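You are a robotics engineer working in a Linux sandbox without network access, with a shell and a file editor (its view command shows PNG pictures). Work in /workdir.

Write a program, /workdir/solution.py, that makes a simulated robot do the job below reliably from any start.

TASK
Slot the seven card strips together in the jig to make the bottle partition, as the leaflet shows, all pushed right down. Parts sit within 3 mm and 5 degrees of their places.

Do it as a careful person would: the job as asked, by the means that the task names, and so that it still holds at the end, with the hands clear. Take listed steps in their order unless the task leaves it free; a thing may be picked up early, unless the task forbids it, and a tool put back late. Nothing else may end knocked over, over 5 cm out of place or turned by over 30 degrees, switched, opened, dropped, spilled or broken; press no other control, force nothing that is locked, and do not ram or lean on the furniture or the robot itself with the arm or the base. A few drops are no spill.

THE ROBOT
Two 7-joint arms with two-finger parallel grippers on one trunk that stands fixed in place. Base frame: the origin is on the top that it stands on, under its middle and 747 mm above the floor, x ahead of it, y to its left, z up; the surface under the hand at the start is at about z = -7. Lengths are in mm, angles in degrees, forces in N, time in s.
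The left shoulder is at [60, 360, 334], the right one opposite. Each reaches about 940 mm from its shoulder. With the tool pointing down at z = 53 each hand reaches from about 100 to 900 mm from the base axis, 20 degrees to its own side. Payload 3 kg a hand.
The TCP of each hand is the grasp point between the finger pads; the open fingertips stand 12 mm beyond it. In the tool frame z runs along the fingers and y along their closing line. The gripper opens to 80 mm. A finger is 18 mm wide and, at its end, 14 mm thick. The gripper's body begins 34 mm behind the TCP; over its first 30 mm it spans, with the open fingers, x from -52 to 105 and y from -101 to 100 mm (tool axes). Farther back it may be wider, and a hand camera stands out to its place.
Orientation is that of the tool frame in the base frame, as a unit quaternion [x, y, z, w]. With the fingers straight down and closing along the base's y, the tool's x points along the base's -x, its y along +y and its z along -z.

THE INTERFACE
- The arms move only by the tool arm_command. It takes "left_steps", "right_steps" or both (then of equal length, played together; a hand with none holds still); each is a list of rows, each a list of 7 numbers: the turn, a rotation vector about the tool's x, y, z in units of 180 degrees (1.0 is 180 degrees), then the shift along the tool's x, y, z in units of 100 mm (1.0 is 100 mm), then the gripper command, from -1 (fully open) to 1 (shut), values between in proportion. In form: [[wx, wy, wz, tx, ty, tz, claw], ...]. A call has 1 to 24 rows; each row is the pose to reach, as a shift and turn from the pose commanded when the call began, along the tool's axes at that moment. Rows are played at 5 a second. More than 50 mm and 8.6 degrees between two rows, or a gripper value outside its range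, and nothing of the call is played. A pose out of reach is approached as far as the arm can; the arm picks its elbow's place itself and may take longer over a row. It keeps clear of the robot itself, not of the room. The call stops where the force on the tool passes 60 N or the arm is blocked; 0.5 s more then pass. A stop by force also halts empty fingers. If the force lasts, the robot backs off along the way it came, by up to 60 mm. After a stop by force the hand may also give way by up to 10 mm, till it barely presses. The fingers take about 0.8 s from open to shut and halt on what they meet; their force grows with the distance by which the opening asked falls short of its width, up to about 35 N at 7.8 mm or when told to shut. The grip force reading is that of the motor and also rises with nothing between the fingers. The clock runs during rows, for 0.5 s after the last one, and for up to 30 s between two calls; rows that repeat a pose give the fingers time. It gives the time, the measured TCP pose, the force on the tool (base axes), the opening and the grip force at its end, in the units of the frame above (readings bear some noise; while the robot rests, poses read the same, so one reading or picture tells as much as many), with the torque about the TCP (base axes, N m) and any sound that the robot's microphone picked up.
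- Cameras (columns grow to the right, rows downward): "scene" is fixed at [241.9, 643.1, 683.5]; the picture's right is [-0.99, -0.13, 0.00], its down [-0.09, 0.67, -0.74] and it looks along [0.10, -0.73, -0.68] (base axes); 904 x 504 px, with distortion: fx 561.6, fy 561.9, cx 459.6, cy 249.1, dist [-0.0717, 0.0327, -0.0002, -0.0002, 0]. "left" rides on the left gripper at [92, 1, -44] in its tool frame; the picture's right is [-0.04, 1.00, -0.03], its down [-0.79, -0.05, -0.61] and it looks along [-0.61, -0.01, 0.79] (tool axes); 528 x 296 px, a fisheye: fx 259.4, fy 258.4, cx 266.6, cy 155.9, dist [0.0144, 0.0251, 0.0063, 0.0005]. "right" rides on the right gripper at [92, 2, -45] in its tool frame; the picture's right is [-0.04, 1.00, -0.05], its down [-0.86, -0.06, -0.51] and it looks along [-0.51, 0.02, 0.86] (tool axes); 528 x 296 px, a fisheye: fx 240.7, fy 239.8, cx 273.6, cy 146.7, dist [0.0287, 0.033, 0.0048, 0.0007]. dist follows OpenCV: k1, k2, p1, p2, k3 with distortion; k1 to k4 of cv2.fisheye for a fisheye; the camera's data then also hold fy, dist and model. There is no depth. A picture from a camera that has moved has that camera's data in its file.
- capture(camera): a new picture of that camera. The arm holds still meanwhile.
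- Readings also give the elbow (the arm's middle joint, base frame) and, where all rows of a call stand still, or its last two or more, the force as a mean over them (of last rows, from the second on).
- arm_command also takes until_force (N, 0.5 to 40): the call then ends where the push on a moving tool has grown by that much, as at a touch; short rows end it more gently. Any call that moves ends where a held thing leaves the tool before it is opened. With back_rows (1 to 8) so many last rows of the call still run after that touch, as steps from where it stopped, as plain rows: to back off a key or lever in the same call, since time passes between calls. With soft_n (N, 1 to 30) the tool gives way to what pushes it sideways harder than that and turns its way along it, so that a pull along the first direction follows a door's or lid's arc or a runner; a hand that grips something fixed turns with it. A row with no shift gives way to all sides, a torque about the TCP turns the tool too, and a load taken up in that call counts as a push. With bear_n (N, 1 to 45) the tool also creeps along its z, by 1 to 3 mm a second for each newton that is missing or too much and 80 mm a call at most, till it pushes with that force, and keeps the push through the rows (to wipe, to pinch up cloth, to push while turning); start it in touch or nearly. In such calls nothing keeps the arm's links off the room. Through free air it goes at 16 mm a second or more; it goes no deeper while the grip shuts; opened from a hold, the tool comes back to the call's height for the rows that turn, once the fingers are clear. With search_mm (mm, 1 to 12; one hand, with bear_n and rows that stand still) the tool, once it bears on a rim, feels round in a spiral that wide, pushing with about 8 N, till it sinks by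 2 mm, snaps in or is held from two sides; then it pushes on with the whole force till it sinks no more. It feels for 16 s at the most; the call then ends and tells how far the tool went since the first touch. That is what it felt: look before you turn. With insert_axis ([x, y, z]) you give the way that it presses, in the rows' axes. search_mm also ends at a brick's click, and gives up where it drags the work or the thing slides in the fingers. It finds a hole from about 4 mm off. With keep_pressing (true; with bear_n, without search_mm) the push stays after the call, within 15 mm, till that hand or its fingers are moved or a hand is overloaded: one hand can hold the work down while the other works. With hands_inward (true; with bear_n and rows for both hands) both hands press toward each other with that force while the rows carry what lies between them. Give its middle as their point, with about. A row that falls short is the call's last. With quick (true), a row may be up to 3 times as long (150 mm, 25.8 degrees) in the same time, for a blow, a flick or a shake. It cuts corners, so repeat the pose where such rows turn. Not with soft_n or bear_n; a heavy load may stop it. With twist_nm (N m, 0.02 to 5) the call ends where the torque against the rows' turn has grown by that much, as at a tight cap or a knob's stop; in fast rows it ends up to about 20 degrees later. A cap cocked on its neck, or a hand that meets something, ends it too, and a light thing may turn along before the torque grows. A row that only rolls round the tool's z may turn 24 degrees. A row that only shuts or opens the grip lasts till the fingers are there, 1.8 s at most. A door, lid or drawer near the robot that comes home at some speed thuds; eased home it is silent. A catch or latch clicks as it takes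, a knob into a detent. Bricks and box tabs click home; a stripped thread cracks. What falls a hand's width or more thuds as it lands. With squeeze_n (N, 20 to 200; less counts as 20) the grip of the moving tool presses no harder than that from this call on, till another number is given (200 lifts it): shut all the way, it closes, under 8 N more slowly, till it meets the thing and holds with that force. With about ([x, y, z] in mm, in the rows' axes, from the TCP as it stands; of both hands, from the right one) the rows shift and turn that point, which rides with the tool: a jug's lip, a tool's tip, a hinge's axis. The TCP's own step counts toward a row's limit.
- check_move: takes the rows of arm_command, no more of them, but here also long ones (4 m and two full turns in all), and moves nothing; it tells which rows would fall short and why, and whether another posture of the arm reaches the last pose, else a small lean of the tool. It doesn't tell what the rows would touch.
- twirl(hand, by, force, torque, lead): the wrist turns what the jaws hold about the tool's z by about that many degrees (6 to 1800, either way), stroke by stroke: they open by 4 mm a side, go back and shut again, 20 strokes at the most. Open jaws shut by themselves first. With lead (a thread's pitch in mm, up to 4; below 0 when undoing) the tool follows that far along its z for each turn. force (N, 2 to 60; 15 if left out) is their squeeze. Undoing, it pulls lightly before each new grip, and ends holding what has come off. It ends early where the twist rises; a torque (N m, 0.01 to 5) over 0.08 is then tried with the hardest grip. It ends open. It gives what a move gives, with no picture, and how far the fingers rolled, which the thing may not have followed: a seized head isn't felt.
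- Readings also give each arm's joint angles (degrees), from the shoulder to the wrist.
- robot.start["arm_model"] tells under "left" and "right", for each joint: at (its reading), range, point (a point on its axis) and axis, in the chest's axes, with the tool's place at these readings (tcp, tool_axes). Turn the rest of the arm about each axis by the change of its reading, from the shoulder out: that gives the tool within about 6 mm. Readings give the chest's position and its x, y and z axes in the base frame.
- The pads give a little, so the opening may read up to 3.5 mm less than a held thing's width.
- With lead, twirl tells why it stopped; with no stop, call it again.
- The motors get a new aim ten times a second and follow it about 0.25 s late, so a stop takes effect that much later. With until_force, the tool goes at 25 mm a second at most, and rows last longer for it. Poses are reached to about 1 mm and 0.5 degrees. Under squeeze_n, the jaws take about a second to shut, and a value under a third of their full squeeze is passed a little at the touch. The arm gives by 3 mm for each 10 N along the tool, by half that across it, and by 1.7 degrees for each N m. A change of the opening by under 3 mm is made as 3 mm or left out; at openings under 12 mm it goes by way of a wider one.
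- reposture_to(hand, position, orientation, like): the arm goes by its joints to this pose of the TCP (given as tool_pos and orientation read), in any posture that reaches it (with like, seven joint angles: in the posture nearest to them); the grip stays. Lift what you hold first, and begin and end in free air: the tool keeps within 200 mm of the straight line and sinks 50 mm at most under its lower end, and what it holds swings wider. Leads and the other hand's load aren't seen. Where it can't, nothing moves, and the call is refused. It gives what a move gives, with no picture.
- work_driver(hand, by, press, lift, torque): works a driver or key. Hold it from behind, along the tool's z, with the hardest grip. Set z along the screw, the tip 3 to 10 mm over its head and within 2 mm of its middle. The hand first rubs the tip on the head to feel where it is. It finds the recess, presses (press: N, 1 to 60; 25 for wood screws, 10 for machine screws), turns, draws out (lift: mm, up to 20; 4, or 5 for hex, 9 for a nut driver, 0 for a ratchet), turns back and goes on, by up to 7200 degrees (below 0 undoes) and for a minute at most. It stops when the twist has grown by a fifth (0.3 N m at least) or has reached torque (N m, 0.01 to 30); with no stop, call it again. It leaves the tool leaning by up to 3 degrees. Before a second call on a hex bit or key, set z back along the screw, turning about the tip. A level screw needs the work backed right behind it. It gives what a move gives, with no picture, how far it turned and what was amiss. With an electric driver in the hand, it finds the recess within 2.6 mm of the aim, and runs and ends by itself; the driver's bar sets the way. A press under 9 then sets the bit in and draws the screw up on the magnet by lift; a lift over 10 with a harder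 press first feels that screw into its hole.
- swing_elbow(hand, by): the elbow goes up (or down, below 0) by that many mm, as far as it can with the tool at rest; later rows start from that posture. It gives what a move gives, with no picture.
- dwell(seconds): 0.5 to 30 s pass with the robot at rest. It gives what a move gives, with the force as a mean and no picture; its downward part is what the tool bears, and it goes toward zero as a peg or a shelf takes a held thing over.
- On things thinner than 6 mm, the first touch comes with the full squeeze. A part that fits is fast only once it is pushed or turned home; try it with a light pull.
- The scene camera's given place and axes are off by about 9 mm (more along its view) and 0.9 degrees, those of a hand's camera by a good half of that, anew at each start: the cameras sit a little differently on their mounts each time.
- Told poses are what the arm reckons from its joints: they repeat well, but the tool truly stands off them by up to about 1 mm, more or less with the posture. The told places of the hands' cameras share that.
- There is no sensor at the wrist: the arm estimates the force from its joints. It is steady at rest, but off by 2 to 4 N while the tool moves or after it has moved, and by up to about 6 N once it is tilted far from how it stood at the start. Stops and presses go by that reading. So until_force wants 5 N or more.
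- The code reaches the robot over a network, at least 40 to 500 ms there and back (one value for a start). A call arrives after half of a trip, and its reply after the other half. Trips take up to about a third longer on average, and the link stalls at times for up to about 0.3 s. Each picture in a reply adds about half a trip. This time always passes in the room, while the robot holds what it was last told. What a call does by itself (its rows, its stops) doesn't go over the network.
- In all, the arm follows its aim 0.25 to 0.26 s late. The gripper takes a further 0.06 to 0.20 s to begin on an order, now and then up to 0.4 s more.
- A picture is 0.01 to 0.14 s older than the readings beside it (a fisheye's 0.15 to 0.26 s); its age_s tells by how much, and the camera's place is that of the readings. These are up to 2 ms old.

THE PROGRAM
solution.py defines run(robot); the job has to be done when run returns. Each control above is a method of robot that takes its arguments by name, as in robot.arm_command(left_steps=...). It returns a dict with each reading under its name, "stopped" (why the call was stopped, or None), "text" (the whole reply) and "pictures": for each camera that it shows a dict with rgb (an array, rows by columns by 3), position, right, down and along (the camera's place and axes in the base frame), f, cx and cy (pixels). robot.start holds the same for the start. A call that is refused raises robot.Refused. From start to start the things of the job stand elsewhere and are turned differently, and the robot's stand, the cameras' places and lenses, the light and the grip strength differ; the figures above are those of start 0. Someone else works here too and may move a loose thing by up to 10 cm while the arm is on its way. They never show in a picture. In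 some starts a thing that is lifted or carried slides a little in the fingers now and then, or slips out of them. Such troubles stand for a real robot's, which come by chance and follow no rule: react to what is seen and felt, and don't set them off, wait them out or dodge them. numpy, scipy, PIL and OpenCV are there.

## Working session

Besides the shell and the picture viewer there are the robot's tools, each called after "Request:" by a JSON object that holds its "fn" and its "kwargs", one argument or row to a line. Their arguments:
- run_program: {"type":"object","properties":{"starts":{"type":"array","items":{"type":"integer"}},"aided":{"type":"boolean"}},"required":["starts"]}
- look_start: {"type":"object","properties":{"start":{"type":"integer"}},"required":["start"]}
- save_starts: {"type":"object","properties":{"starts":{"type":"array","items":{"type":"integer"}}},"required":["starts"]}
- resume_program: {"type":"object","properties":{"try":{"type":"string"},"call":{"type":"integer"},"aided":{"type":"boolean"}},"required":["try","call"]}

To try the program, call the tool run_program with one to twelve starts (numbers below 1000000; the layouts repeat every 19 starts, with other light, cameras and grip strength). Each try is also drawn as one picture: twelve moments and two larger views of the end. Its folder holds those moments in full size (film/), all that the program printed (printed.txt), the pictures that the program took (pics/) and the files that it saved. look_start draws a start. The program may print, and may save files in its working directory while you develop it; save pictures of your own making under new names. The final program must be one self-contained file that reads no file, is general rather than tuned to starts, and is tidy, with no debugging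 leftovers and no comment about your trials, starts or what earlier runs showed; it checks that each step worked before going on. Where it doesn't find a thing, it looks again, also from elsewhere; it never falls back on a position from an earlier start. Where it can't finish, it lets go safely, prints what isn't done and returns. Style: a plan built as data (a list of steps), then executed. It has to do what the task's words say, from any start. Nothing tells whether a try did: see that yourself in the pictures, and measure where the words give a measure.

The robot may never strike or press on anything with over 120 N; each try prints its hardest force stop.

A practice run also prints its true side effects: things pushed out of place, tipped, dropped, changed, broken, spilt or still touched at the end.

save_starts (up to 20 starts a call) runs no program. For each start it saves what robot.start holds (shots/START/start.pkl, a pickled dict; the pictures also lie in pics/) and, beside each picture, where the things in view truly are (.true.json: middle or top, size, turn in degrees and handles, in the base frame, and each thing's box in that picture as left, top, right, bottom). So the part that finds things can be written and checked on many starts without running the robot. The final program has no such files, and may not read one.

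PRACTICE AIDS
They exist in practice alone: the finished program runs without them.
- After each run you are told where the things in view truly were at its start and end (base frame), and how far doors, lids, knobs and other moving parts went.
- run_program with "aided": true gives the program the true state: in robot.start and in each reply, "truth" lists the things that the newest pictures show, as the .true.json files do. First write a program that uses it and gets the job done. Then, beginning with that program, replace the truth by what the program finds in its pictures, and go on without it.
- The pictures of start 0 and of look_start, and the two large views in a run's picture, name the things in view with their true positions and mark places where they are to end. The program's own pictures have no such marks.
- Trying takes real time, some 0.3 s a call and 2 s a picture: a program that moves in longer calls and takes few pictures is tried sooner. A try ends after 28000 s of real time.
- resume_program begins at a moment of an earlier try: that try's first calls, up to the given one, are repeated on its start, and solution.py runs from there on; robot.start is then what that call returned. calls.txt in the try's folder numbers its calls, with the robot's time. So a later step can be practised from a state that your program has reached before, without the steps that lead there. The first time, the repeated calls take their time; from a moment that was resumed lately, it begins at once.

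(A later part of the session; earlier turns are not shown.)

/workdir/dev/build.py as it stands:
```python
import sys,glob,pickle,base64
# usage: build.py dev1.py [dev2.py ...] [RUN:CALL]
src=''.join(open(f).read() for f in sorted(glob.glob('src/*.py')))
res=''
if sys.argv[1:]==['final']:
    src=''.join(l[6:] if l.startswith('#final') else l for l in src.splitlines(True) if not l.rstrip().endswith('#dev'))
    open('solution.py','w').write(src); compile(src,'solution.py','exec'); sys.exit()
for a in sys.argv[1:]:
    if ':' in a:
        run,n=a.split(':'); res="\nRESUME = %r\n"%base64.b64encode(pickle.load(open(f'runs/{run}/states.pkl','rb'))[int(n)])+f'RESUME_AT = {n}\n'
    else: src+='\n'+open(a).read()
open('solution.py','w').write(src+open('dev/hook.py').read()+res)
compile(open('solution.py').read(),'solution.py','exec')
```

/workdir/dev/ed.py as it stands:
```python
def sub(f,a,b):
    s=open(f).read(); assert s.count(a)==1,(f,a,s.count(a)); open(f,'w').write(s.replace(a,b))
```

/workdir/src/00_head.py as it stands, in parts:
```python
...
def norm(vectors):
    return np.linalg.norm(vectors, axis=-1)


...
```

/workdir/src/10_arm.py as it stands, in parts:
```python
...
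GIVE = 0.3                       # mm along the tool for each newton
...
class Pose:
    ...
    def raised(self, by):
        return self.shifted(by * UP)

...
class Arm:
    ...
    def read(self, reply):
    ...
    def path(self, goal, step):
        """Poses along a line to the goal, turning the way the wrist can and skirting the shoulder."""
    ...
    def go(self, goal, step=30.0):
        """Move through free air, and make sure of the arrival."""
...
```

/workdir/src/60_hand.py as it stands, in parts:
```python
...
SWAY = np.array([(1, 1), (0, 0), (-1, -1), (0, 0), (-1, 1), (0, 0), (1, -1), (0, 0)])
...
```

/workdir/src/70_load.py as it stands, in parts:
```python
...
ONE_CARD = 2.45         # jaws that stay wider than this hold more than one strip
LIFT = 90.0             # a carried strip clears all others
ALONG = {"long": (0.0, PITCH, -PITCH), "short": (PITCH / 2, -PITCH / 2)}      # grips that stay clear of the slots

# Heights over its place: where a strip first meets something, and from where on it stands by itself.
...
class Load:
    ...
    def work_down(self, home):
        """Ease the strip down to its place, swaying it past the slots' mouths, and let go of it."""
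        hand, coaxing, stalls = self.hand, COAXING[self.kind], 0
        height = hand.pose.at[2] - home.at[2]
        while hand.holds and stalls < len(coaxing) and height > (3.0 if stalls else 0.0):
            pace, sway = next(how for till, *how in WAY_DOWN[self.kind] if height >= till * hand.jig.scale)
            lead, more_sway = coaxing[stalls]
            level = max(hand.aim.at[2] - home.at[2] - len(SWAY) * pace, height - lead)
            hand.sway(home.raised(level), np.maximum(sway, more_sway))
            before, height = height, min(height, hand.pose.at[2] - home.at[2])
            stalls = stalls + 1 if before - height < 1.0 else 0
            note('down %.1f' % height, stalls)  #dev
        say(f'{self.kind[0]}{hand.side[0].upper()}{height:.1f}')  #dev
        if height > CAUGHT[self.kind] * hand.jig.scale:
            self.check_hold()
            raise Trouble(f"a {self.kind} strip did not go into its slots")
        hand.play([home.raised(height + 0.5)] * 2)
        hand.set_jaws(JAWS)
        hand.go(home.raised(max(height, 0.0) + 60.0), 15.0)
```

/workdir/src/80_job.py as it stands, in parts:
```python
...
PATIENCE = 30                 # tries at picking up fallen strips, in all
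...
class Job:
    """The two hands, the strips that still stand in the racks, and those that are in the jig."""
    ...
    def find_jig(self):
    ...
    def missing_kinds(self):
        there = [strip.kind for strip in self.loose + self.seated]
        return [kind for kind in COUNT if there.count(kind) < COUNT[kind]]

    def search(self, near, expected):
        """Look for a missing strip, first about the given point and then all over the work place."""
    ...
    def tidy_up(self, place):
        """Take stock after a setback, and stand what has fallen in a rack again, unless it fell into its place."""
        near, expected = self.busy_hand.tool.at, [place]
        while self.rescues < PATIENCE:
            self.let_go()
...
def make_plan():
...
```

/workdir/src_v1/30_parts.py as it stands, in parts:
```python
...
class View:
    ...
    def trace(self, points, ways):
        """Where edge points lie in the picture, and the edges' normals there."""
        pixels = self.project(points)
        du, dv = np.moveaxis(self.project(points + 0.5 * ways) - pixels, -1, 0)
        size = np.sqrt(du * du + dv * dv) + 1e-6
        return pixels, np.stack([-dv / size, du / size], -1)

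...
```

View /workdir/runs/091_start172/film.png

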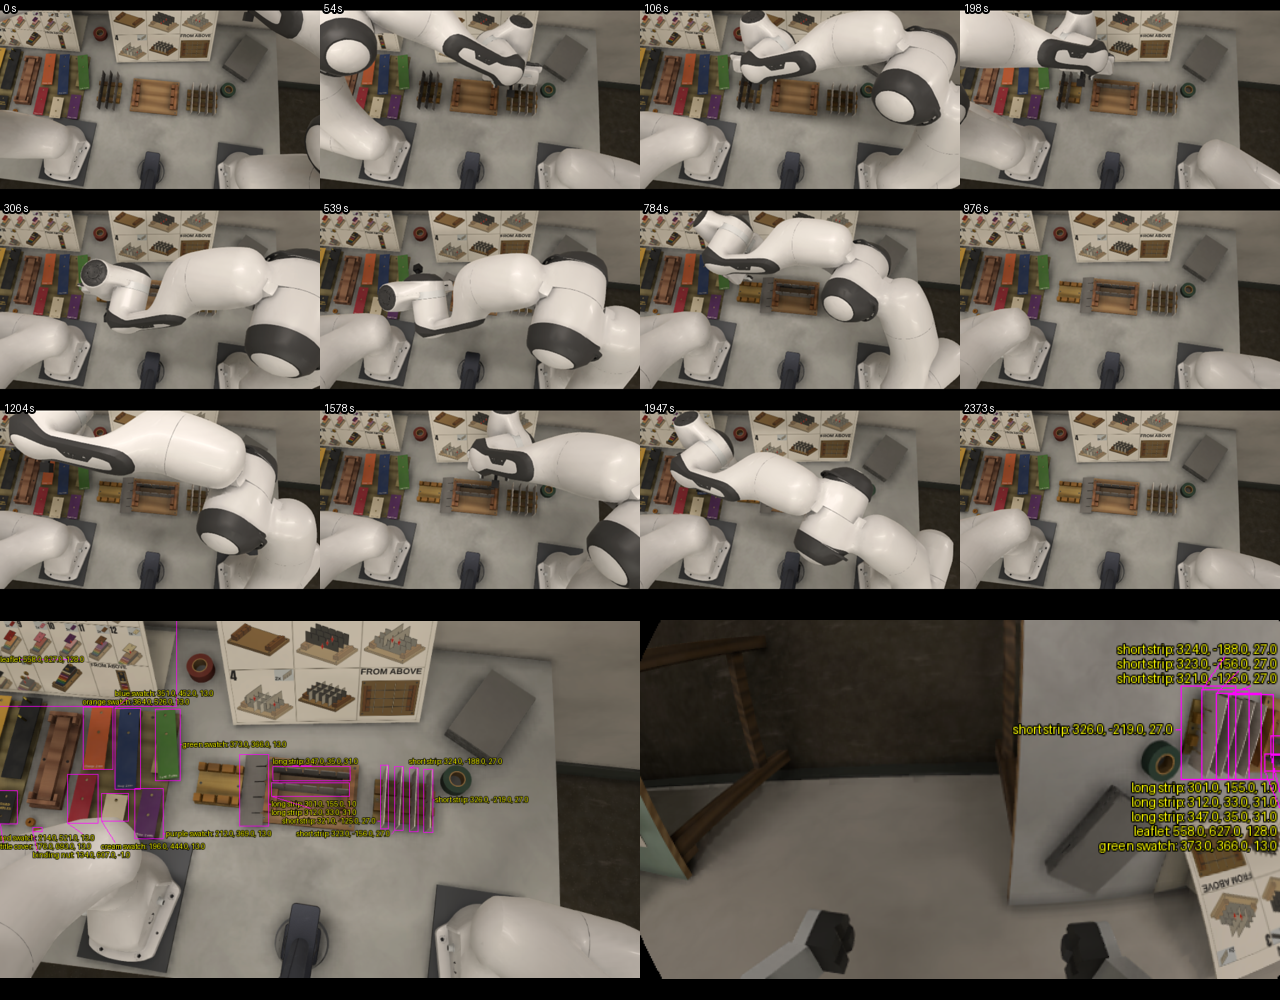

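View /workdir/runs/091_start182/film.png

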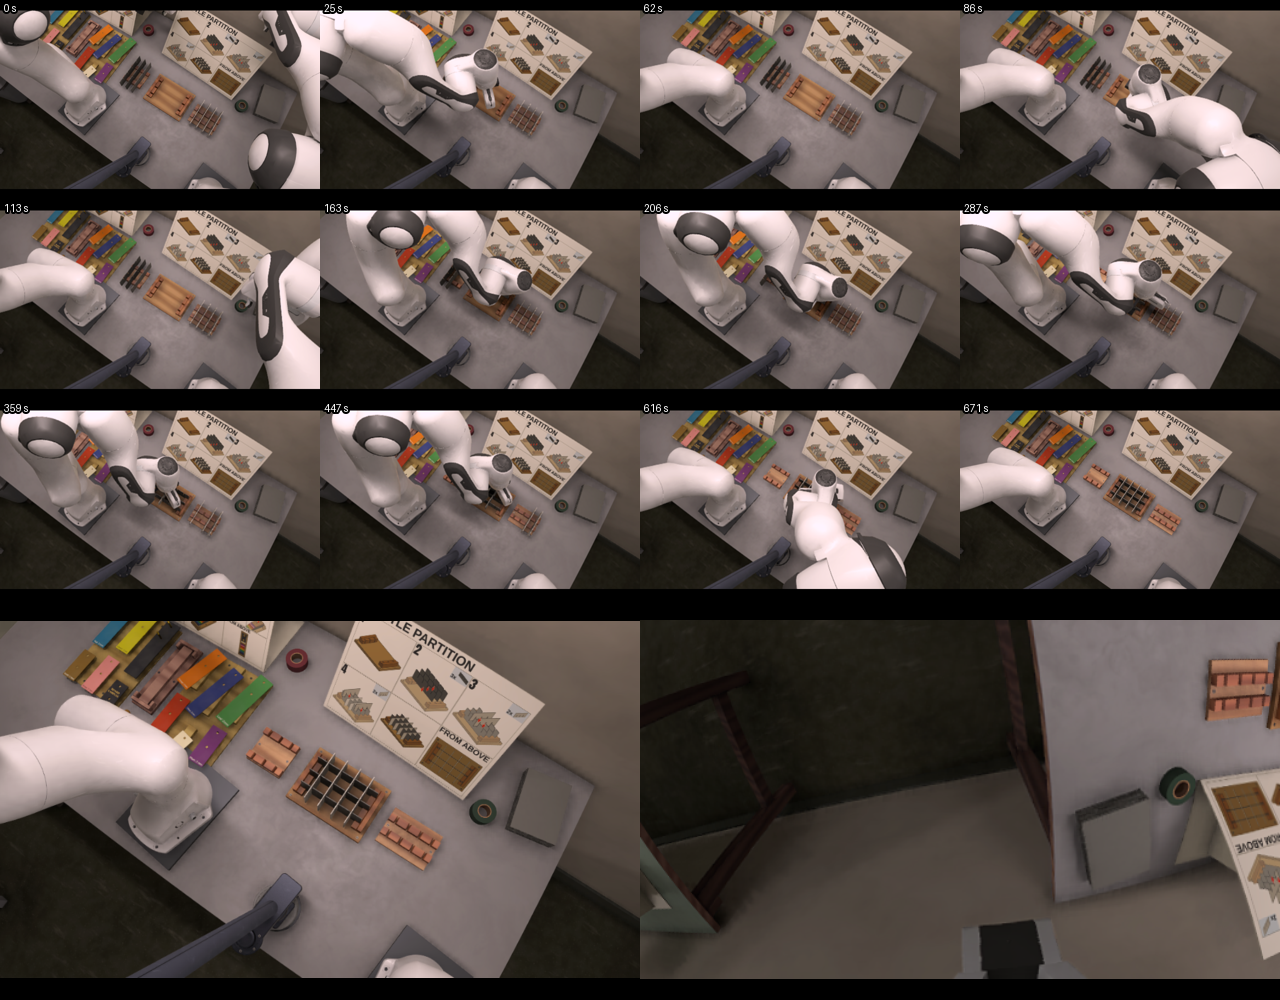

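```bash
cd /workdir; ls runs/091_start181; head -5 runs/091_start181/calls.txt | cut -c1-300; grep -n -i "stop" runs/091_start181/calls.txt | cut -c1-260 | head -40
```

```text
calls.txt
film
film.png
pics
printed.txt
solution.py
1 1.4 s arm_command
2 3.6 s arm_command
3 4.9 s arm_command
4 6.7 s arm_command
5 7.6 s arm_command
```

```bash
cd /workdir && ls runs/091_start172/pics | grep png | wc -l; ls runs/091_start172/pics | grep png | head -90 | tr '\n' ' '; grep -n capture runs/091_start172/calls.txt | head -80 | awk '{printf "%s@%s ", $1, $2}'; cat dev/hook.py; ls dev
```

```text
300
000_left.png 000_right.png 000_scene.png 007_right.png 014_left.png 018_left.png 022_left.png 026_left.png 029_left.png 033_left.png 036_left.png 041_left.png 045_left.png 053_right.png 057_right.png 061_right.png 065_right.png 068_right.png 072_right.png 075_right.png 079_right.png 082_right.png 086_right.png 089_right.png 097_left.png 1002_right.png 1005_right.png 1008_right.png 100_left.png 1011_right.png 1014_right.png 1017_right.png 1020_right.png 1023_right.png 1027_right.png 1030_right.png 1033_right.png 1036_right.png 1039_right.png 1042_right.png 1045_right.png 1048_right.png 104_left.png 1055_left.png 1058_left.png 1061_left.png 1064_left.png 1067_left.png 1070_left.png 1073_left.png 1076_left.png 107_left.png 1080_left.png 1083_left.png 1089_right.png 1092_right.png 1099_left.png 1102_left.png 1105_left.png 1108_left.png 1111_left.png 1114_left.png 1117_left.png 1120_left.png 1123_left.png 1126_left.png 1129_left.png 1132_left.png 1139_right.png 1142_right.png 1145_right.png 1148_right.png 1151_right.png 1154_right.png 1157_right.png 1160_right.png 1163_right.png 1166_right.png 1169_right.png 1172_right.png 135_left.png 139_left.png 166_left.png 169_left.png 181_left.png 184_left.png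 191_right.png 194_right.png 198_right.png 202_right.png 6:6@9.1 11:11@22.2 14:14@27.7 17:17@33.8 20:20@38.1 23:23@42.1 26:26@47.6 29:29@51.2 33:33@56.4 36:36@60.5 42:42@74.6 45:45@80.1 48:48@85.9 51:51@90.2 54:54@94.3 57:57@99.7 60:60@103.3 63:63@107.0 66:66@111.0 69:69@115.1 72:72@119.5 78:78@132.5 81:81@136.8 84:84@142.5 87:87@146.5 110:110@197.9 113:113@201.8 136:136@252.7 139:139@256.6 149:149@273.8 152:152@278.2 158:158@290.9 161:161@295.3 165:165@303.5 168:168@307.1 171:171@310.6 174:174@315.5 184:184@370.2 187:187@374.6 193:193@387.6 196:196@392.0 203:203@407.5 206:206@411.0 209:209@414.6 212:212@419.3 220:220@450.0 223:223@454.4 229:229@467.4 232:232@471.8 243:243@498.0 246:246@501.5 249:249@505.1 252:252@509.8 260:260@551.6 263:263@555.9 269:269@569.0 272:272@573.3 279:279@588.4 282:282@592.0 285:285@595.5 288:288@600.3 294:294@630.5 297:297@634.8 303:303@647.8 306:306@652.1 313:313@667.1 316:316@670.6 319:319@674.2 322:322@678.9 340:340@743.7 343:343@748.1 349:349@760.7 352:352@765.1 356:356@773.3 359:359@776.9 362:362@780.4 365:365@785.2 368:368@799.4 371:371@802.8 374:374@806.3 
DBG = {}; SHOWQ = False; SHOWT = False
np.set_printoptions(suppress=True, precision=2, linewidth=200)
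import pickle as _pickle, time as _time, traceback as _tb
class _Spy:
    def __init__(s, robot):
        s._r = robot; s.start = robot.start; s.Refused = robot.Refused; s.log = []; s.lines = []; s.last = robot.start; s.tag = ''; s.n = 0; s.seen = []; s.drop_in = None; s.said = set()
        s.n = globals().get('RESUME_AT', 0); s.t0 = _time.time()
        if not s.n and ('left' not in s.start.get('pictures', {}) or 'right' not in s.start['pictures']):
            s.start = dict(s.start); s.start['pictures'] = {c: robot.capture(camera=c)['pictures'][c] for c in ('left', 'right', 'scene')}
    def __getattr__(s, name):
        f = getattr(s._r, name)
        def call(**kw):
            fake = False
            if _time.time()-s.t0 > globals().get('LIMIT', 1500): raise KeyError('dev time limit')
            if name == 'arm_command' and s.drop_in is not None:
                key = [k for k in kw if k.endswith('_steps')][0]; rows = kw[key]
                if s.last[key[:-5]+'finger_gap'] < 4 and rows[0][6] == 1.0:
                    if s.drop_in < len(rows):
                        kw[key] = rows[:s.drop_in]+[row[:6]+[0.8] for row in (rows+rows[-1:]*2)[s.drop_in:s.drop_in+4]]; fake = True; s.drop_in = None
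                    else: s.drop_in -= len(rows)
            r = f(**kw); s.n += 1
            if fake:
                r = dict(f(**{key: [[0, 0, 0, 0, 0, 0, 1.0]]*3})); s.n += 1; r['stopped'] = '): test drop, held thing left'
            if name == 'capture':
                c = kw['camera']; p = dict(r['pictures'][c]); p['side'] = c; p['tag'] = s.tag; p['n'] = s.n
                p['truth'] = r.get('truth'); p['read'] = {k: v for k, v in s.last.items() if k.startswith(('left_', 'right_'))}
                p['eye'] = {h.side: (h.eye.first_guess.at, h.eye.first_guess.yaw, h.eye.first_guess.scale, h.eye.values.copy()) for h in _hands if h.eye}.get(c)
                p['png'] = cv2.imencode('.png', p.pop('rgb'))[1]
                s.log.append(p); s.lines.append(f'{s.n} capture {c} #{len(s.log)-1} {s.tag}')
            elif name == 'check_move':
                s.lines.append(f"{s.n} check {r['text'][:300]}")
            else:
                s.last = r
                for side in ('left', 'right'):
                    if side+'_steps' in kw or kw.get('hand') == side:
                        o = {k: v for k, v in kw.items() if not k.endswith('_steps') and (k, v) != ('squeeze_n', 200.0)}
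                        extra = [l for l in r['text'].split('\n') if not l.startswith(('left', 'right', 'time', 'chest', 'stopped', 'truth')) and l not in s.said]; s.said.update(extra)
                        P = Pose.of(r[side+'_tool_pos'], Rotation.from_quat(r[side+'_orientation']).as_matrix())
                        h = [h for h in _hands if h.side == side and h.eye]
                        J = Frame.level(h[0].jig.at, h[0].jig.yaw) if h else ORIGIN
                        f1 = lambda v: '['+' '.join('%.1f' % x for x in v)+']'
                        tr = ''
                        T = [t for t in r.get('truth') or [] if 'strip' in t['name']]
                        if T:
                            t = min(T, key=lambda t: norm(t['centre']-P.at+15*UP))
                            if norm(t['centre']-P.at) < 70 and r[side+'_finger_gap'] < 4:
                                tr = ' in%s t%d' % (f1(turn('z', P.heading).T @ (t['centre']-P.at)), t['tilt']); T.remove(t)
                            for t in T:
                                key = (*t['centre'], t['tilt'])
                                if not any(np.abs(np.subtract(key, k)).max() < 1.5 for k in s.seen):
                                    s.seen.append(key); tr += ' NEW%s%s y%d t%d' % (t['name'][0], f1(J.inverse.point(t['centre'])), (t['yaw']-J.yaw+45) % 180-45, t['tilt'])
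                        s.lines.append(f"{s.n} t{r['time']:.0f} {name[:3]} {side[0]} {f1(J.inverse.point(P.at))} h{wrap(P.heading-J.yaw):.1f} p{P.pitch:.1f} b{P.bank:.1f} F{f1(r[side+'_wrist_force'] @ J.axes)}{' T'+f1(10*np.array(r[side+'_torque']) @ J.axes) if SHOWT else ''} g{r[side+'_finger_gap']}{tr} {' '.join(f'{k[:5]}={v}' for k, v in o.items())} {('STOP '+r['stopped'].split('):')[-1][:40]) if r['stopped'] else ''} {extra or ''}" + (f" q{[round(x) for x in r[side+'_joint angles']]}" if SHOWQ else ''))
            return r
        return call
_run = run
def run(robot):
    spy = _Spy(robot); t0 = _time.time(); c0 = _time.process_time()
    globals()['_spy'] = spy
    try:
        _run(spy)
    except Exception:
        print(_tb.format_exc()[-500:])
    finally:
        _pickle.dump({'log': spy.log, 'truth': robot.start.get('truth')}, open('log.pkl', 'wb'))
        open('trace.txt', 'w').write('\n'.join(spy.lines)+'\n')
        _score(); print('real %.0f cpu %.0f' % (_time.time()-t0, _time.process_time()-c0))
def say(t): print(t, end=' ')
def note(*a):
    _spy.lines.append('   # '+' '.join(str(x) for x in a))

_hands = []
_hi = Hand.__init__
def _hinit(self, *a):
    _hi(self, *a); _hands.append(self)
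Hand.__init__ = _hinit

import io as _io, base64 as _b64
_states = {}
class _P(_pickle.Pickler):
    def persistent_id(self, o):
        if isinstance(o, type) and globals().get(o.__name__) is o and o is not Rotation: return o.__name__
        if o is _spy: return '_spy'
class _U(_pickle.Unpickler):
    def persistent_load(self, name): return globals()[name]
def checkpoint(what, label=''):
    f = _io.BytesIO(); _P(f).dump(what); _states[_spy.n] = f.getvalue(); note('CHECKPOINT', _spy.n, label)
    _pickle.dump(_states, open('states.pkl', 'wb'))
def restore():
    if 'RESUME' not in globals(): return None
    what = _U(_io.BytesIO(_b64.b64decode(RESUME))).load()
    if not hasattr(what, 'rescues'): what.rescues = 0
    _hands[:] = (what[0] if isinstance(what, tuple) else what).hands
    return what
def _score():
    h = [h for h in _hands if h.eye]
    if not h: return
    T = [t for t in _spy._r.capture(camera='scene').get('truth') or [] if 'strip' in t['name']]
    J = Frame.level(h[0].jig.at, h[0].jig.yaw)
    if T: print('\nEND', ' '.join('%s%d,%d,%d/%d' % (t['name'][0], *J.inverse.point(t['centre']).round(), t['tilt']) for t in T))

_cases = []
def report(job, hand, spot, expected, strip):
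    b = DBG.get('best'); T = {}
    for p in _spy.log[-4:]:
        for t in p['truth'] or []:
            if 'strip' in t['name']: T[tuple(t['centre'])] = t
    T = [dict(t, at=hand.jig.inverse.point(t['centre'])) for t in T.values()]
    T = [t for t in T if all(norm(t['at']-k.frame.at) > 7 for k in job.loose+job.seated)]
    _cases.append(dict(tag=_spy.tag, kinds=job.missing_kinds(), spot=spot, T=T, racks={k: (f.at, f.axes) for k, f in job.racks.items()}, **{n: [(q.kind, q.frame.at, q.frame.axes) for q in L] for n, L in dict(loose=job.loose, seated=job.seated, expected=expected).items()}))
    _pickle.dump(_cases, open('cases.pkl', 'wb'))
    if b:
        t = min(T, key=lambda t: norm(t['at']-b.frame.at), default=None); tilt = np.degrees(np.arccos(b.frame.axes[2, 2]))
        bad = t and (norm(t['at']-b.frame.at) > 3.5 or abs(t['tilt']-tilt) > 8)
        m = '<%s%d,%d,%d t%d y%d w%d%s>' % ('' if strip else 'NONE ', *b.frame.at, tilt, b.frame.yaw, DBG['worth'], ' TRUE %d,%d,%d t%d' % (*t['at'], t['tilt']) if bad else '' if t else '?')
        note(m); say(m) if DBG['worth'] > 8 else say('.')

if 'before' not in globals():
    def before(job, step): pass
a1.py
a2.py
a3.py
a4.py
a5.py
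a6.py
a7.py
a8.py
aided1.py
base.py
build.py
e1.py
e2.py
e3.py
e4.py
e5.py
e6.py
e7.py
e8.py
ed.py
f1.py
f2.py
g1.py
g2.py
g3.py
g4.py
g5.py
g6.py
g7.py
g8.py
g9.py
hook.py
j1.py
j2.py
job1.py
lib.py
mont.py
p.py
s1.py
s2.py
s3.py
slips.py
t1.py
t2.py
t3.py
t4.py
t5.py
t6.py
t7.py
tr.py
u.py
x1.py
x10.py
x11.py
x12.py
x13.py
x14.py
x15.py
x16.py
x17.py
x18.py
x2.py
x3.py
x4.py
x5.py
x6.py
x7.py
x8.py
x8h.py
x9.py
```

```bash
cd /workdir && cat > /tmp/m.py <<'EOF'
import sys,glob,cv2,numpy as np,os
run,a,b=sys.argv[1],int(sys.argv[2]),int(sys.argv[3])
fs=sorted([f for f in glob.glob(f'runs/{run}/pics/*.png')],key=lambda f:int(os.path.basename(f).split('_')[0]))
fs=[f for f in fs if a<=int(os.path.basename(f).split('_')[0])<=b]
print([os.path.basename(f) for f in fs])
if len(sys.argv)>4: fs=[fs[int(i)] for i in sys.argv[4].split(',')]
ims=[]
for f in fs[:12]:
    im=cv2.resize(cv2.imread(f),(528,296)); cv2.putText(im,os.path.basename(f)[:-4],(3,14),0,0.5,(0,255,255),1); ims.append(im)
while len(ims)%3: ims.append(ims[0]*0)
cv2.imwrite('v/m1.png',np.vstack([np.hstack(ims[i:i+3]) for i in range(0,len(ims),3)]))
EOF
python3 /tmp/m.py 091_start172 180 460 0,4,5,6,7,13,21,29,37,45,46,47
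```

```text
['181_left.png', '184_left.png', '191_right.png', '194_right.png', '198_right.png', '202_right.png', '205_right.png', '208_right.png', '220_right.png', '223_right.png', '229_left.png', '233_left.png', '240_right.png', '243_right.png', '247_right.png', '250_right.png', '259_right.png', '262_right.png', '269_left.png', '272_left.png', '284_right.png', '287_right.png', '290_right.png', '293_right.png', '302_right.png', '305_right.png', '312_left.png', '315_left.png', '322_right.png', '325_right.png', '328_right.png', '332_right.png', '338_right.png', '342_right.png', '348_left.png', '351_left.png', '359_right.png', '362_right.png', '365_right.png', '368_right.png', '388_left.png', '391_left.png', '397_right.png', '400_right.png', '404_right.png', '407_right.png', '410_right.png', '414_right.png', '417_right.png', '420_right.png', '423_right.png', '426_right.png', '430_right.png', '433_right.png', '436_right.png', '439_right.png', '442_right.png', '445_right.png', '448_right.png', '451_right.png', '455_right.png', '458_right.png']
```

View /workdir/v/m1.png

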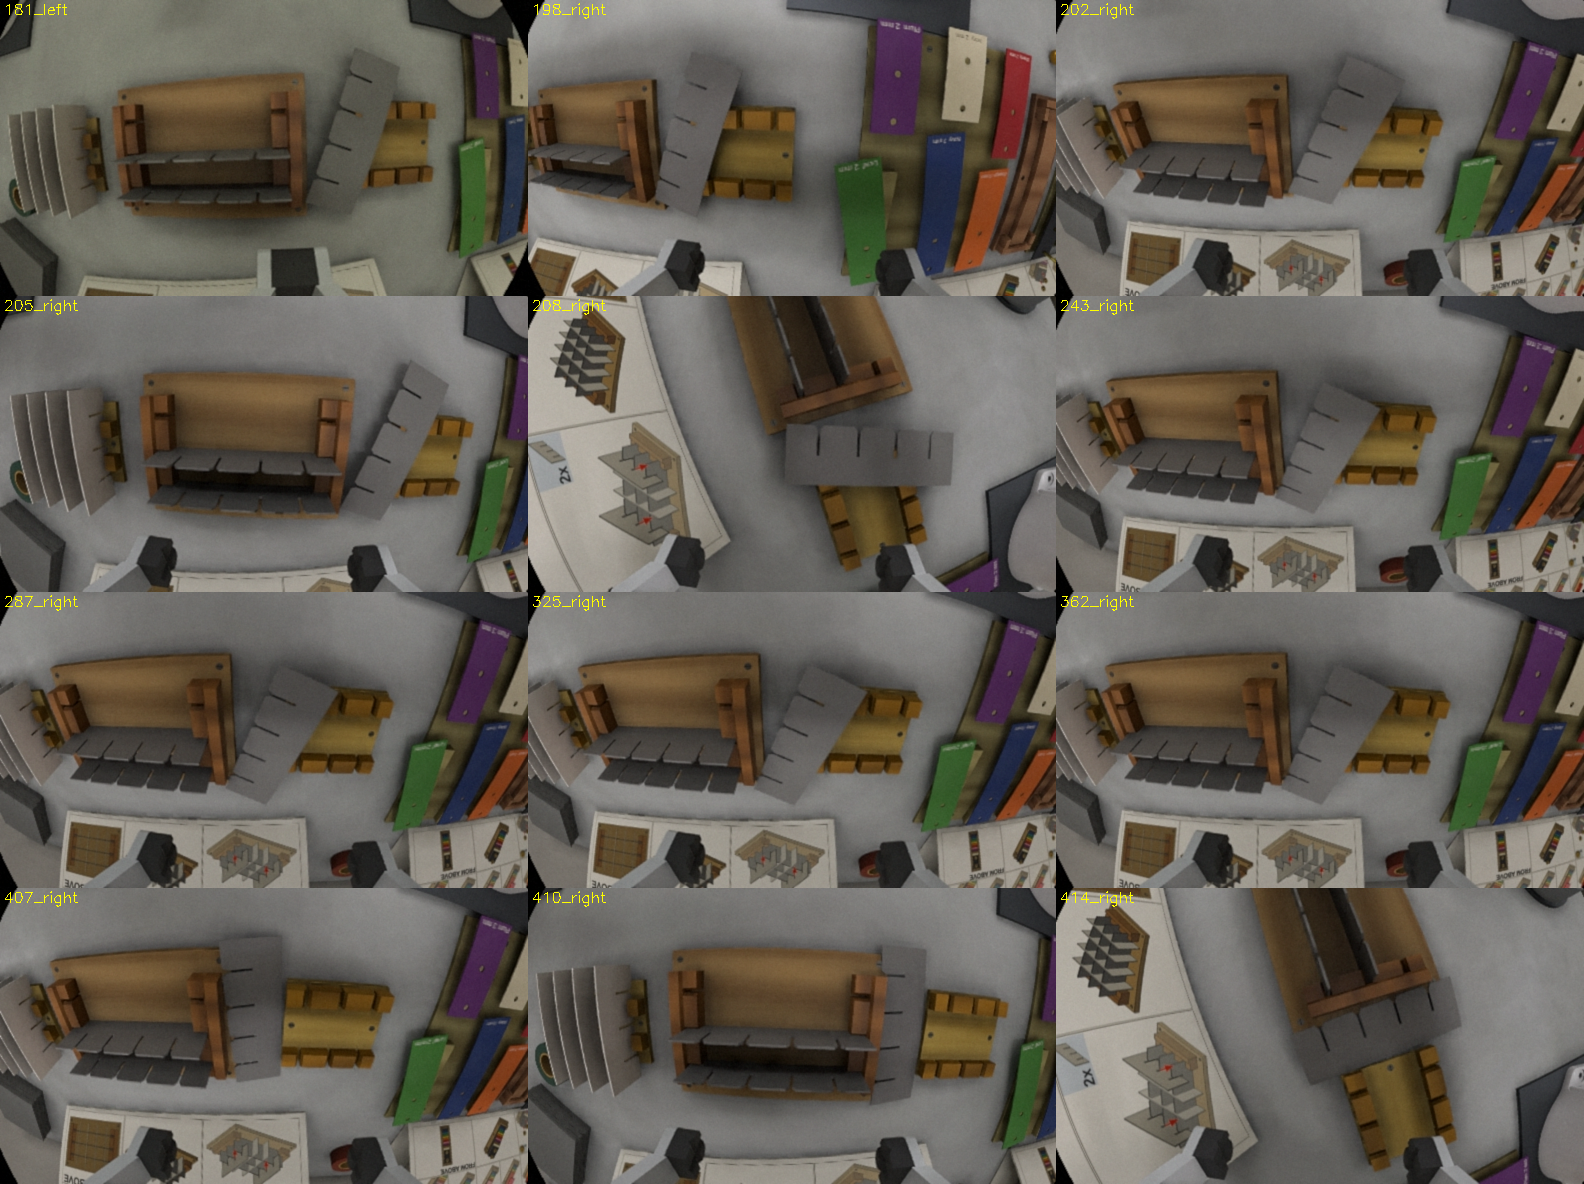

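```bash
cd /workdir && echo "LIMIT = 1900" > /tmp/lim.py && python3 dev/build.py /tmp/lim.py && cat dev/x15.py dev/x16.py dev/x17.py dev/g5.py
```

```text
def before(job, step):
    if not hasattr(job, 'drops'):
        rng = np.random.default_rng(int(abs(job.robot.start['pictures']['scene']['position'][0])*1000))
        job.drops = {k: int(rng.integers(10, 23)) for k in range(7) if rng.random() < 0.7}
    job.robot.drop_in = None
    if step.action is Job.slot_in:
        i = len(job.seated)
        if not job.drops and not job.upset: return True
        if i in job.drops: job.robot.drop_in = job.drops.pop(i); print(f'\nD{i}', end=' ')
Job.inspect = lambda self: None
def attempt(action, *arguments):
    try: action(*arguments)
    except Trouble as t:
        if 'test drop' not in str(t): say('!'+str(t)[-32:])
        return False
    return True
_say0 = None
def _quiet(t):
    if not (t[0] == 'p' and t[1] in '-0123456789' or t[0] in 'ls' and t[1] in 'LR'): print(t, end=' ')
_run0 = run
def run(robot):
    globals()['say'] = _quiet
    try: _run0(robot)
    except KeyError as e: print(e)
LIMIT = 2600

def run(robot):
    job = restore(); job.rescues = PATIENCE - ROUNDS
    Job.whim = lambda self: (self.rescues - PATIENCE + ROUNDS) * self.dice.random()
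    place = [s.arguments[0] for s in make_plan() if s.action is Job.slot_in][len(job.seated)]
    if 'found' in vars(job):
        strip = vars(job).pop('found'); attempt(*Rescue(job, strip, place).choose())
        job.let_go(); job.find_strips(); job.again = strip.frame.at, [strip], 0
    job.tidy_up(place)
    print('MISSING' if job.missing_kinds() else 'OK')
ROUNDS = 4

def drop(job, kind, x, y, z, yaw, bank=0.0):
    place = Strip(kind, Frame.level([x, y, 28], yaw))
    strip, grip, source, target = job.choose([s for s in job.loose if s.kind == kind], place)
    job.loose.remove(strip); load = Load(grip, source); hand = grip.hand
    hand.go(load.drawn(90.0), 15.0); home = load.grip.pose(target.nudged([0, 0, 0, bank*np.cos(np.radians(target.yaw-yaw)), 0, 0], -28*UP))
    hand.visit(home.raised(90.0)); hand.go(home.raised(z), 15.0)
    hand.opening = 80.0 if bank else 10.0; hand.play([hand.aim]*5 + hand.path(home.raised(90.0), 15.0))
    return place

def run(robot):
    job = restore()
    for d in DROPS:
        job.rescues = PATIENCE - 3; Job.whim = lambda self: (self.rescues - PATIENCE + 2) * self.dice.random()
        place = [s.arguments[0] for s in make_plan() if s.action is Job.slot_in][len(job.seated)]
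        drop(job, *d); job.tidy_up(place); job.find_strips()
        print('MISSING' if job.missing_kinds() else 'OK', len(job.seated))
        if job.missing_kinds(): return
exec(open('dev/t3.py').read())
for a in sys.argv[1:]:
    run,n=a.split(':'); job=state(run,int(n)); job.rescues=1; t=time.time(); r=Rescue(job,job.found); c=r.choose()
    if c and isinstance(c[1],Grasp): print(a,c[1].info,round(c[1].cost,1))
    elif c: s=c[1]; J=s.hand.jig; print(a,'shove',s.hand.side,s.opening,round(s.cost,1),J.inverse.point(s.poses[0].at),J.inverse.point(s.poses[-1].at),round(s.poses[0].heading-J.yaw),round(time.time()-t))
    else: print(a,None,round(time.time()-t))
```

Request:
{"fn": "run_program", "kwargs": {
  "starts": [172,181],
  "aided": true
}}

```text
start 172: the program ran to its end; ended at 724 s after 365 calls; force stops 0; side effects: none; picture: runs/092_start172/film.png
truly, at the start (base frame, mm): long strip middle [299.0, 264.0, 27.0], turned 3.0 degrees; long strip middle [305.0, 233.0, 27.0], turned 3.0 degrees; long strip middle [303.0, 201.0, 27.0], turned 3.0 degrees; short strip middle [321.0, -125.0, 27.0], turned 3.0 degrees; short strip middle [323.0, -156.0, 27.0], turned 3.0 degrees; short strip middle [324.0, -188.0, 27.0], turned 3.0 degrees; short strip middle [326.0, -219.0, 27.0], turned 3.0 degrees; spine cloth roll middle [573.0, 334.0, 7.0], turned -130.0 degrees; green swatch middle [373.0, 366.0, 13.0], turned -73.0 degrees; cut board pile middle [551.0, -345.0, 13.0], turned -29.0 degrees; leaflet middle [577.0, 38.0, 128.0], turned -80.0 degrees; blue swatch middle [351.0, 452.0, 13.0], turned -78.0 degrees; spine cloth roll middle [388.0, -280.0, 7.0], turned -91.0 degrees; leaflet middle [558.0, 627.0, 128.0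], turned -87.0 degrees; orange swatch middle [364.0, 526.0, 13.0], turned -82.0 degrees
truly, at the end (base frame, mm): long strip middle [277.0, 31.0, 31.0], turned -87.0 degrees; long strip middle [312.0, 33.0, 31.0], turned -87.0 degrees; long strip middle [348.0, 35.0, 31.0], turned -87.0 degrees; short strip middle [311.0, 51.0, 32.0], turned 3.0 degrees; short strip middle [313.0, 15.0, 32.0], turned 3.0 degrees; short strip middle [309.0, 86.0, 32.0], turned 3.0 degrees; short strip middle [315.0, -20.0, 31.0], turned 3.0 degrees; orange swatch middle [364.0, 526.0, 13.0], turned -82.0 degrees; leaflet middle [558.0, 627.0, 128.0], turned -87.0 degrees; blue swatch middle [351.0, 452.0, 13.0], turned -78.0 degrees; red swatch middle [214.0, 521.0, 13.0], turned -87.0 degrees; title cover middle [176.0, 693.0, 13.0], turned -87.0 degrees; cream swatch middle [196.0, 444.0, 13.0], turned -87.0 degrees; green swatch middle [373.0, 366.0, 13.0], turned -73.0 degrees; purple swatch middle [212.0, 369.0, 13.0], turned -87.0 degrees
lL0.2 lL0.8 lL0.2 sL0.9 p0.6,0.5,0.6 sL1.1 p0.7,0.4,0.5 sR-0.5 p1.5>1.3,1.3,1.3 sR0.3 p1.7>1.4,1.5>1.2,1.7>1.3 The partition is made, with all seven strips right down.

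END l-35,0,26/2 l0,0,26/0 l36,0,26/0 s0,19,27/0 s0,-18,27/0 s0,54,27/0 s0,-53,26/1
real 980 cpu 22

start 181: the program ran to its end; ended at 675 s after 359 calls; force stops 0; side effects: none; picture: runs/092_start181/film.png
truly, at the start (base frame, mm): long strip middle [321.0, 255.0, 29.0], turned -10.0 degrees; long strip middle [248.0, -161.0, 29.0], turned -10.0 degrees; long strip middle [236.0, -228.0, 29.0], turned -10.0 degrees; short strip middle [254.0, -128.0, 29.0], turned -10.0 degrees; short strip middle [315.0, 221.0, 29.0], turned -10.0 degrees; short strip middle [242.0, -194.0, 29.0], turned -10.0 degrees; short strip middle [309.0, 188.0, 29.0], turned -10.0 degrees; leaflet middle [506.0, -34.0, 119.0], turned -91.0 degrees; orange swatch middle [458.0, 494.0, 12.0], turned -100.0 degrees; leaflet middle [655.0, 547.0, 119.0], turned -100.0 degrees; blue swatch middle [423.0, 423.0, 12.0], turned -100.0 degrees; green swatch middle [421.0, 346.0, 12.0], turned -100.0 degrees; spine cloth roll middle [536.0, 243.0, 7.0], turned -49.0 degrees; cream swatch middle [285.0, 456.0, 12.0], turned -81.0 degrees; red swatch middle [287.0, 522.0, 12.0], turned -84.0 degrees; purple swatch middle [259.0, 374.0, 12.0], turned -100.0 degrees
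truly, at the end (base frame, mm): long strip middle [280.0, 24.0, 33.0], turned -100.0 degrees; long strip middle [318.0, 17.0, 33.0], turned -100.0 degrees; long strip middle [244.0, 30.0, 33.0], turned 80.0 degrees; short strip middle [284.0, 42.0, 33.0], turned -10.0 degrees; short strip middle [290.0, 80.0, 33.0], turned -10.0 degrees; short strip middle [271.0, -32.0, 33.0], turned -10.0 degrees; short strip middle [277.0, 5.0, 33.0], turned -10.0 degrees; red swatch middle [287.0, 522.0, 12.0], turned -84.0 degrees; title cover middle [298.0, 698.0, 13.0], turned -100.0 degrees; cream swatch middle [285.0, 456.0, 12.0], turned -81.0 degrees; orange swatch middle [458.0, 494.0, 12.0], turned -100.0 degrees; binding nut middle [225.0, 654.0, -1.0], turned 50.0 degrees; blue swatch middle [423.0, 423.0, 12.0], turned -100.0 degrees; purple swatch middle [259.0, 374.0, 12.0], turned -100.0 degrees; cut board pile middle [462.0, -397.0, 10.0], turned 34.0 degrees; leaflet middle [655.0, 547.0, 119.0], turned -100.0 degrees
lL-0.3 lL-0.4 lR-0.5 sL0.2 p0.5,0.4,0.6 sL-0.1 p0.1,0.4,0.5 sL0.0 p0.2,0.3,0.5 sL0.0 p0.3,0.4,0.4 The partition is made, with all seven strips right down.

END l-1,0,28/0 l38,0,28/0 l-38,0,28/2 s0,19,28/0 s-1,57,28/0 s0,-57,28/0 s-1,-19,28/0
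real 782 cpu 22
```

```bash
cd /workdir && python3 dev/build.py final && cmp solution.py old/final_a.py; cat > /tmp/c.py <<'EOF'
import numpy as np,difflib
def L(r):
    a=[l.split() for l in open(f'runs/{r}/calls.txt')]
    t=np.array([float(x[1]) for x in a]); return a,np.diff(t,prepend=0)
for r in ('091_start181','092_start181'):
    a,d=L(r); print(r,set(len(x) for x in a)); line=''
    for x,dt in zip(a,d):
        if int(x[0])<75: continue
        if x[3]=='capture':
            if line.count(' ')>4: print(line)
            line=x[0]+': '
        else: line+='%.1f '%dt if x[3]=='arm_command' else x[3]+' '
    print(line)
EOF
python3 /tmp/c.py
```

```text
091_start181 {4}
88: 2.1 1.4 2.3 1.7 2.0 1.9 3.5 4.0 2.3 2.3 2.4 2.3 2.3 2.4 2.3 2.3 2.4 1.1 1.5 1.8 4.1 1.0 
114: 2.2 1.3 2.3 1.8 1.7 1.9 3.5 4.0 2.3 2.4 2.3 2.3 2.4 2.3 2.3 2.4 2.3 1.1 1.6 1.7 2.3 3.9 3.4 2.5 1.0 
143: 2.1 1.4 2.3 1.6 1.9 1.9 3.5 4.0 2.3 2.4 2.3 2.3 2.4 2.3 2.3 2.4 2.3 1.1 1.6 1.9 3.7 1.0 
172: 3.4 4.4 4.9 1.1 2.3 1.0 
182: 2.1 1.3 2.4 1.6 1.9 1.9 2.1 2.4 2.3 2.3 2.4 2.3 2.3 2.3 2.4 2.3 2.3 2.3 2.4 2.3 2.3 1.2 1.5 1.7 2.0 4.9 1.4 1.3 2.7 1.5 1.5 2.7 1.4 1.7 2.1 1.0 
222: 2.1 1.3 2.1 1.6 1.9 2.0 2.3 2.3 2.3 2.4 2.3 2.3 2.4 2.3 2.3 2.4 2.3 2.3 2.4 2.3 2.3 1.2 1.5 1.7 2.0 5.1 1.3 1.3 2.5 1.3 1.6 2.6 1.3 1.4 1.9 0.9 
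271: 2.0 1.4 2.1 1.5 2.0 1.9 1.9 2.3 2.4 2.3 2.3 2.3 2.4 2.3 2.3 2.4 2.3 2.3 2.4 1.8 1.2 1.5 1.7 2.0 4.9 1.3 1.4 2.6 1.4 1.5 2.6 1.4 1.4 3.6 0.9 
310: 2.1 1.3 2.1 1.6 1.7 1.9 2.1 2.4 2.3 2.3 2.4 2.3 2.3 2.4 2.3 2.3 2.4 2.3 2.3 2.4 2.3 1.1 1.6 1.7 1.9 4.8 0.9 1.3 1.4 2.3 1.3 1.6 2.4 1.4 1.3 1.9 1.0 
354: 3.3 4.1 
092_start181 {4}
88: 2.1 1.4 2.1 1.6 1.9 1.9 3.6 3.9 2.3 2.4 2.3 2.4 2.3 2.3 2.3 2.4 1.1 1.6 1.9 4.2 0.9 
113: 2.2 1.4 2.1 1.5 1.9 2.0 3.5 3.9 2.4 2.3 2.3 2.4 2.3 2.3 2.4 2.3 2.3 1.1 1.6 1.9 2.4 3.9 3.3 2.4 0.9 
142: 2.2 1.4 2.1 1.5 2.0 1.9 3.6 3.9 2.3 2.4 2.3 2.3 2.4 2.3 2.3 2.3 2.4 1.1 1.5 2.0 3.7 1.0 
171: 3.3 4.3 5.5 1.1 2.4 1.7 
181: 2.1 1.3 2.3 1.6 1.9 1.9 2.2 2.3 2.3 2.4 2.3 2.3 2.4 2.3 2.4 2.3 2.3 2.3 2.4 2.3 2.3 1.2 1.5 1.7 2.0 4.7 1.3 1.4 1.3 2.5 1.3 1.6 2.7 1.3 1.7 2.2 0.9 
222: 2.1 1.3 2.3 1.6 2.0 1.9 2.4 2.3 2.3 2.4 2.3 2.3 2.4 2.3 2.3 2.4 2.3 2.3 2.4 2.3 1.1 1.5 1.7 2.0 4.7 1.0 1.3 1.3 2.5 1.3 1.6 2.7 1.3 1.3 2.0 0.9 
271: 2.0 1.4 2.3 1.5 2.0 1.9 1.9 2.4 2.3 2.3 2.4 2.3 2.3 2.3 2.4 2.3 2.3 2.4 2.3 2.3 2.4 1.1 1.5 1.8 2.0 4.7 0.9 1.3 1.5 2.5 1.3 1.6 2.6 1.3 1.5 3.6 0.9 
312: 2.1 1.3 2.3 1.6 1.9 1.9 2.2 2.3 2.4 2.3 2.3 2.3 2.4 2.3 2.3 2.4 2.3 2.3 2.3 2.4 2.3 1.1 1.6 1.7 1.9 4.8 0.9 1.3 1.4 2.6 1.4 1.5 2.7 1.3 1.3 2.0 0.9 
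359: 
```

```bash
cd /workdir && awk '$1>=277 && $1<=294 || /down/ && f {print} {f=($1>=277 && $1<=294)}' runs/092_start181/trace.txt | cut -c1-130 | head -50; python3 - <<'EOF'
import re,glob,numpy as np
mx=[]
for f in sorted(glob.glob('/workdir/runs/075_*/trace.txt')+glob.glob('/workdir/runs/092_*/trace.txt')):
    F=[(np.linalg.norm([float(x) for x in m.group(1).split()]),l.split()[0]) for l in open(f) for m in [re.search(r' F\[(.*?)\]',l)] if m]
    F.sort(reverse=True); print(f.split('/')[-2],[(round(a),n) for a,n in F[:4]])
EOF
```

```text
277 t516 arm l [19.0 200.4 131.2] h-0.0 p9.8 b-0.3 F[-1.8 -0.0 0.6] g2.1 in[-19.5 -0.2 -17.6] t0   
278 t518 arm l [18.7 56.5 134.7] h-0.0 p10.2 b-0.2 F[-0.7 -0.0 1.1] g2.1 in[-20.3 -0.6 -17.1] t0   
279 t521 arm l [19.1 56.6 105.3] h-0.0 p10.2 b-0.2 F[-1.0 0.2 0.5] g2.1 in[-19.7 -0.5 -17.7] t0 until=8.0  
280 t523 arm l [18.4 57.1 99.1] h0.1 p10.2 b-0.2 F[-0.8 0.4 0.8] g2.1 in[-19.2 0.0 -17.5] t0   
   # down 54.2 0
281 t525 arm l [18.6 56.9 93.4] h0.0 p9.9 b0.1 F[-1.2 0.6 1.4] g2.1 in[-19.4 0.2 -17.8] t0   
   # down 48.5 0
282 t528 arm l [18.8 56.8 88.1] h0.0 p9.8 b0.1 F[0.6 -0.1 3.3] g2.1 in[-19.6 0.2 -17.5] t0   
   # down 43.2 0
283 t530 arm l [19.2 57.1 81.7] h-0.1 p10.1 b0.0 F[0.3 -0.7 1.5] g2.1 in[-20.0 -0.1 -17.1] t0   
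   # down 36.8 0
284 t532 arm l [19.0 57.0 72.8] h0.0 p10.4 b0.0 F[-1.0 -0.9 2.2] g2.1 in[-19.8 0.1 -17.2] t1   
   # down 27.9 0
285 t535 arm l [19.3 57.2 68.9] h0.0 p10.3 b0.0 F[-0.8 -1.1 1.0] g2.1 in[-20.1 -0.2 -17.3] t0   
   # down 24.0 0
286 t537 arm l [19.5 56.6 65.4] h0.0 p10.3 b0.1 F[-0.9 -0.3 2.9] g2.1 in[-20.3 0.4 -16.8] t1   
   # down 20.5 0
287 t539 arm l [19.5 56.4 62.7] h0.0 p10.3 b0.0 F[-0.3 -0.2 1.5] g2.1 in[-20.1 -0.4 -17.1] t0   
   # down 17.8 0
288 t542 arm l [19.0 56.6 59.0] h-0.1 p9.9 b-0.3 F[-0.4 0.2 1.6] g2.1 in[-19.8 0.4 -17.4] t0   
   # down 14.1 0
289 t544 arm l [18.8 57.2 53.5] h-0.1 p9.9 b-0.4 F[-0.2 -1.0 2.1] g2.1 in[-19.6 -0.2 -17.9] t0   
   # down 8.6 0
290 t546 arm l [19.0 57.0 47.5] h-0.1 p9.9 b-0.3 F[0.3 -0.2 1.9] g2.1 in[-19.8 0.0 -16.9] t0   
   # down 2.6 0
291 t549 arm l [19.1 56.6 45.0] h0.0 p9.7 b0.2 F[0.1 2.5 9.5] g2.1 in[-19.9 0.5 -17.4] t1   
   # down 0.1 0
292 t551 arm l [19.6 56.5 44.9] h0.0 p9.6 b0.1 F[-8.0 3.6 29.3] g2.1 in[-19.3 -0.2 -17.3] t0   
   # down 0.0 1
293 t552 arm l [18.8 57.1 45.1] h0.0 p9.9 b0.2 F[0.4 -0.2 1.7] g2.1 in[-19.6 -0.1 -17.5] t0   
294 t554 arm l [18.8 57.1 45.1] h0.0 p9.9 b0.2 F[-1.5 0.3 0.9] g14.1 NEWs[-0.8 57.0 27.6] y0 t0   
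075_start131 [(24, '194'), (18, '157'), (15, '131'), (13, '352')]
075_start132 [(34, '232'), (30, '193'), (23, '231'), (18, '230')]
075_start133 [(39, '422'), (36, '421'), (35, '216'), (34, '277')]
075_start134 [(36, '320'), (27, '192'), (27, '230'), (21, '281')]
075_start135 [(30, '192'), (29, '231'), (27, '316'), (25, '278')]
075_start136 [(27, '191'), (26, '280'), (24, '231'), (22, '322')]
075_start137 [(34, '279'), (30, '193'), (21, '278'), (12, '127')]
075_start138 [(18, '122'), (17, '96'), (16, '70'), (5, '212')]
075_start139 [(32, '394'), (31, '300'), (29, '228'), (27, '353')]
075_start140 [(35, '338'), (30, '234'), (28, '193'), (26, '297')]
075_start141 [(31, '192'), (30, '236'), (28, '299'), (26, '335')]
075_start142 [(25, '337'), (23, '263'), (18, '430'), (18, '156')]
092_start172 [(37, '347'), (36, '334'), (35, '340'), (34, '195')]
092_start181 [(31, '292'), (31, '202'), (24, '201'), (23, '333')]
```

```bash
cd /workdir && cat > /tmp/e.py <<'EOF'
exec(open('dev/ed.py').read())
sub('src/70_load.py',"len(SWAY) * pace, height - lead)","len(SWAY) * pace, height - lead, -GIVE * LAST_PUSH)")
sub('src/70_load.py',"LIFT = 90.0             # a carried strip clears all others\n","LIFT = 90.0             # a carried strip clears all others\nLAST_PUSH = 20.0        # on a held strip that has reached the jig's floor\n")
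EOF
python3 /tmp/e.py; sed -n 136,150p runs/091_start172/calls.txt; cat > dev/x19.py <<'EOF'

def run(robot):
    job = Job(robot)
    for hand in job.arms: hand.opening = 80.0; hand.go(hand.aim.raised(60.0))
    job.find_jig()
    places = [s.arguments[0] for s in make_plan() if s.action is Job.slot_in]
    job.seated = places[:SEATED]
    job.rescues = PATIENCE - ROUNDS
    Job.whim = lambda self: (self.rescues - PATIENCE + ROUNDS - 1) * self.dice.random()
    job.tidy_up(places[SEATED])
    print('MISSING' if job.missing_kinds() else 'OK')
ROUNDS = 4; SEATED = 2
EOF
python3 dev/build.py dev/x19.py
```

```text
136 252.7 s capture
137 255.3 s arm_command
138 256.3 s arm_command
139 256.6 s capture
140 258.9 s arm_command
141 260.4 s arm_command
142 262.8 s arm_command
143 264.6 s arm_command
144 266.4 s arm_command
145 268.5 s arm_command
146 270.2 s arm_command
147 272.5 s arm_command
148 273.5 s arm_command
149 273.8 s capture
150 276.8 s arm_command
```

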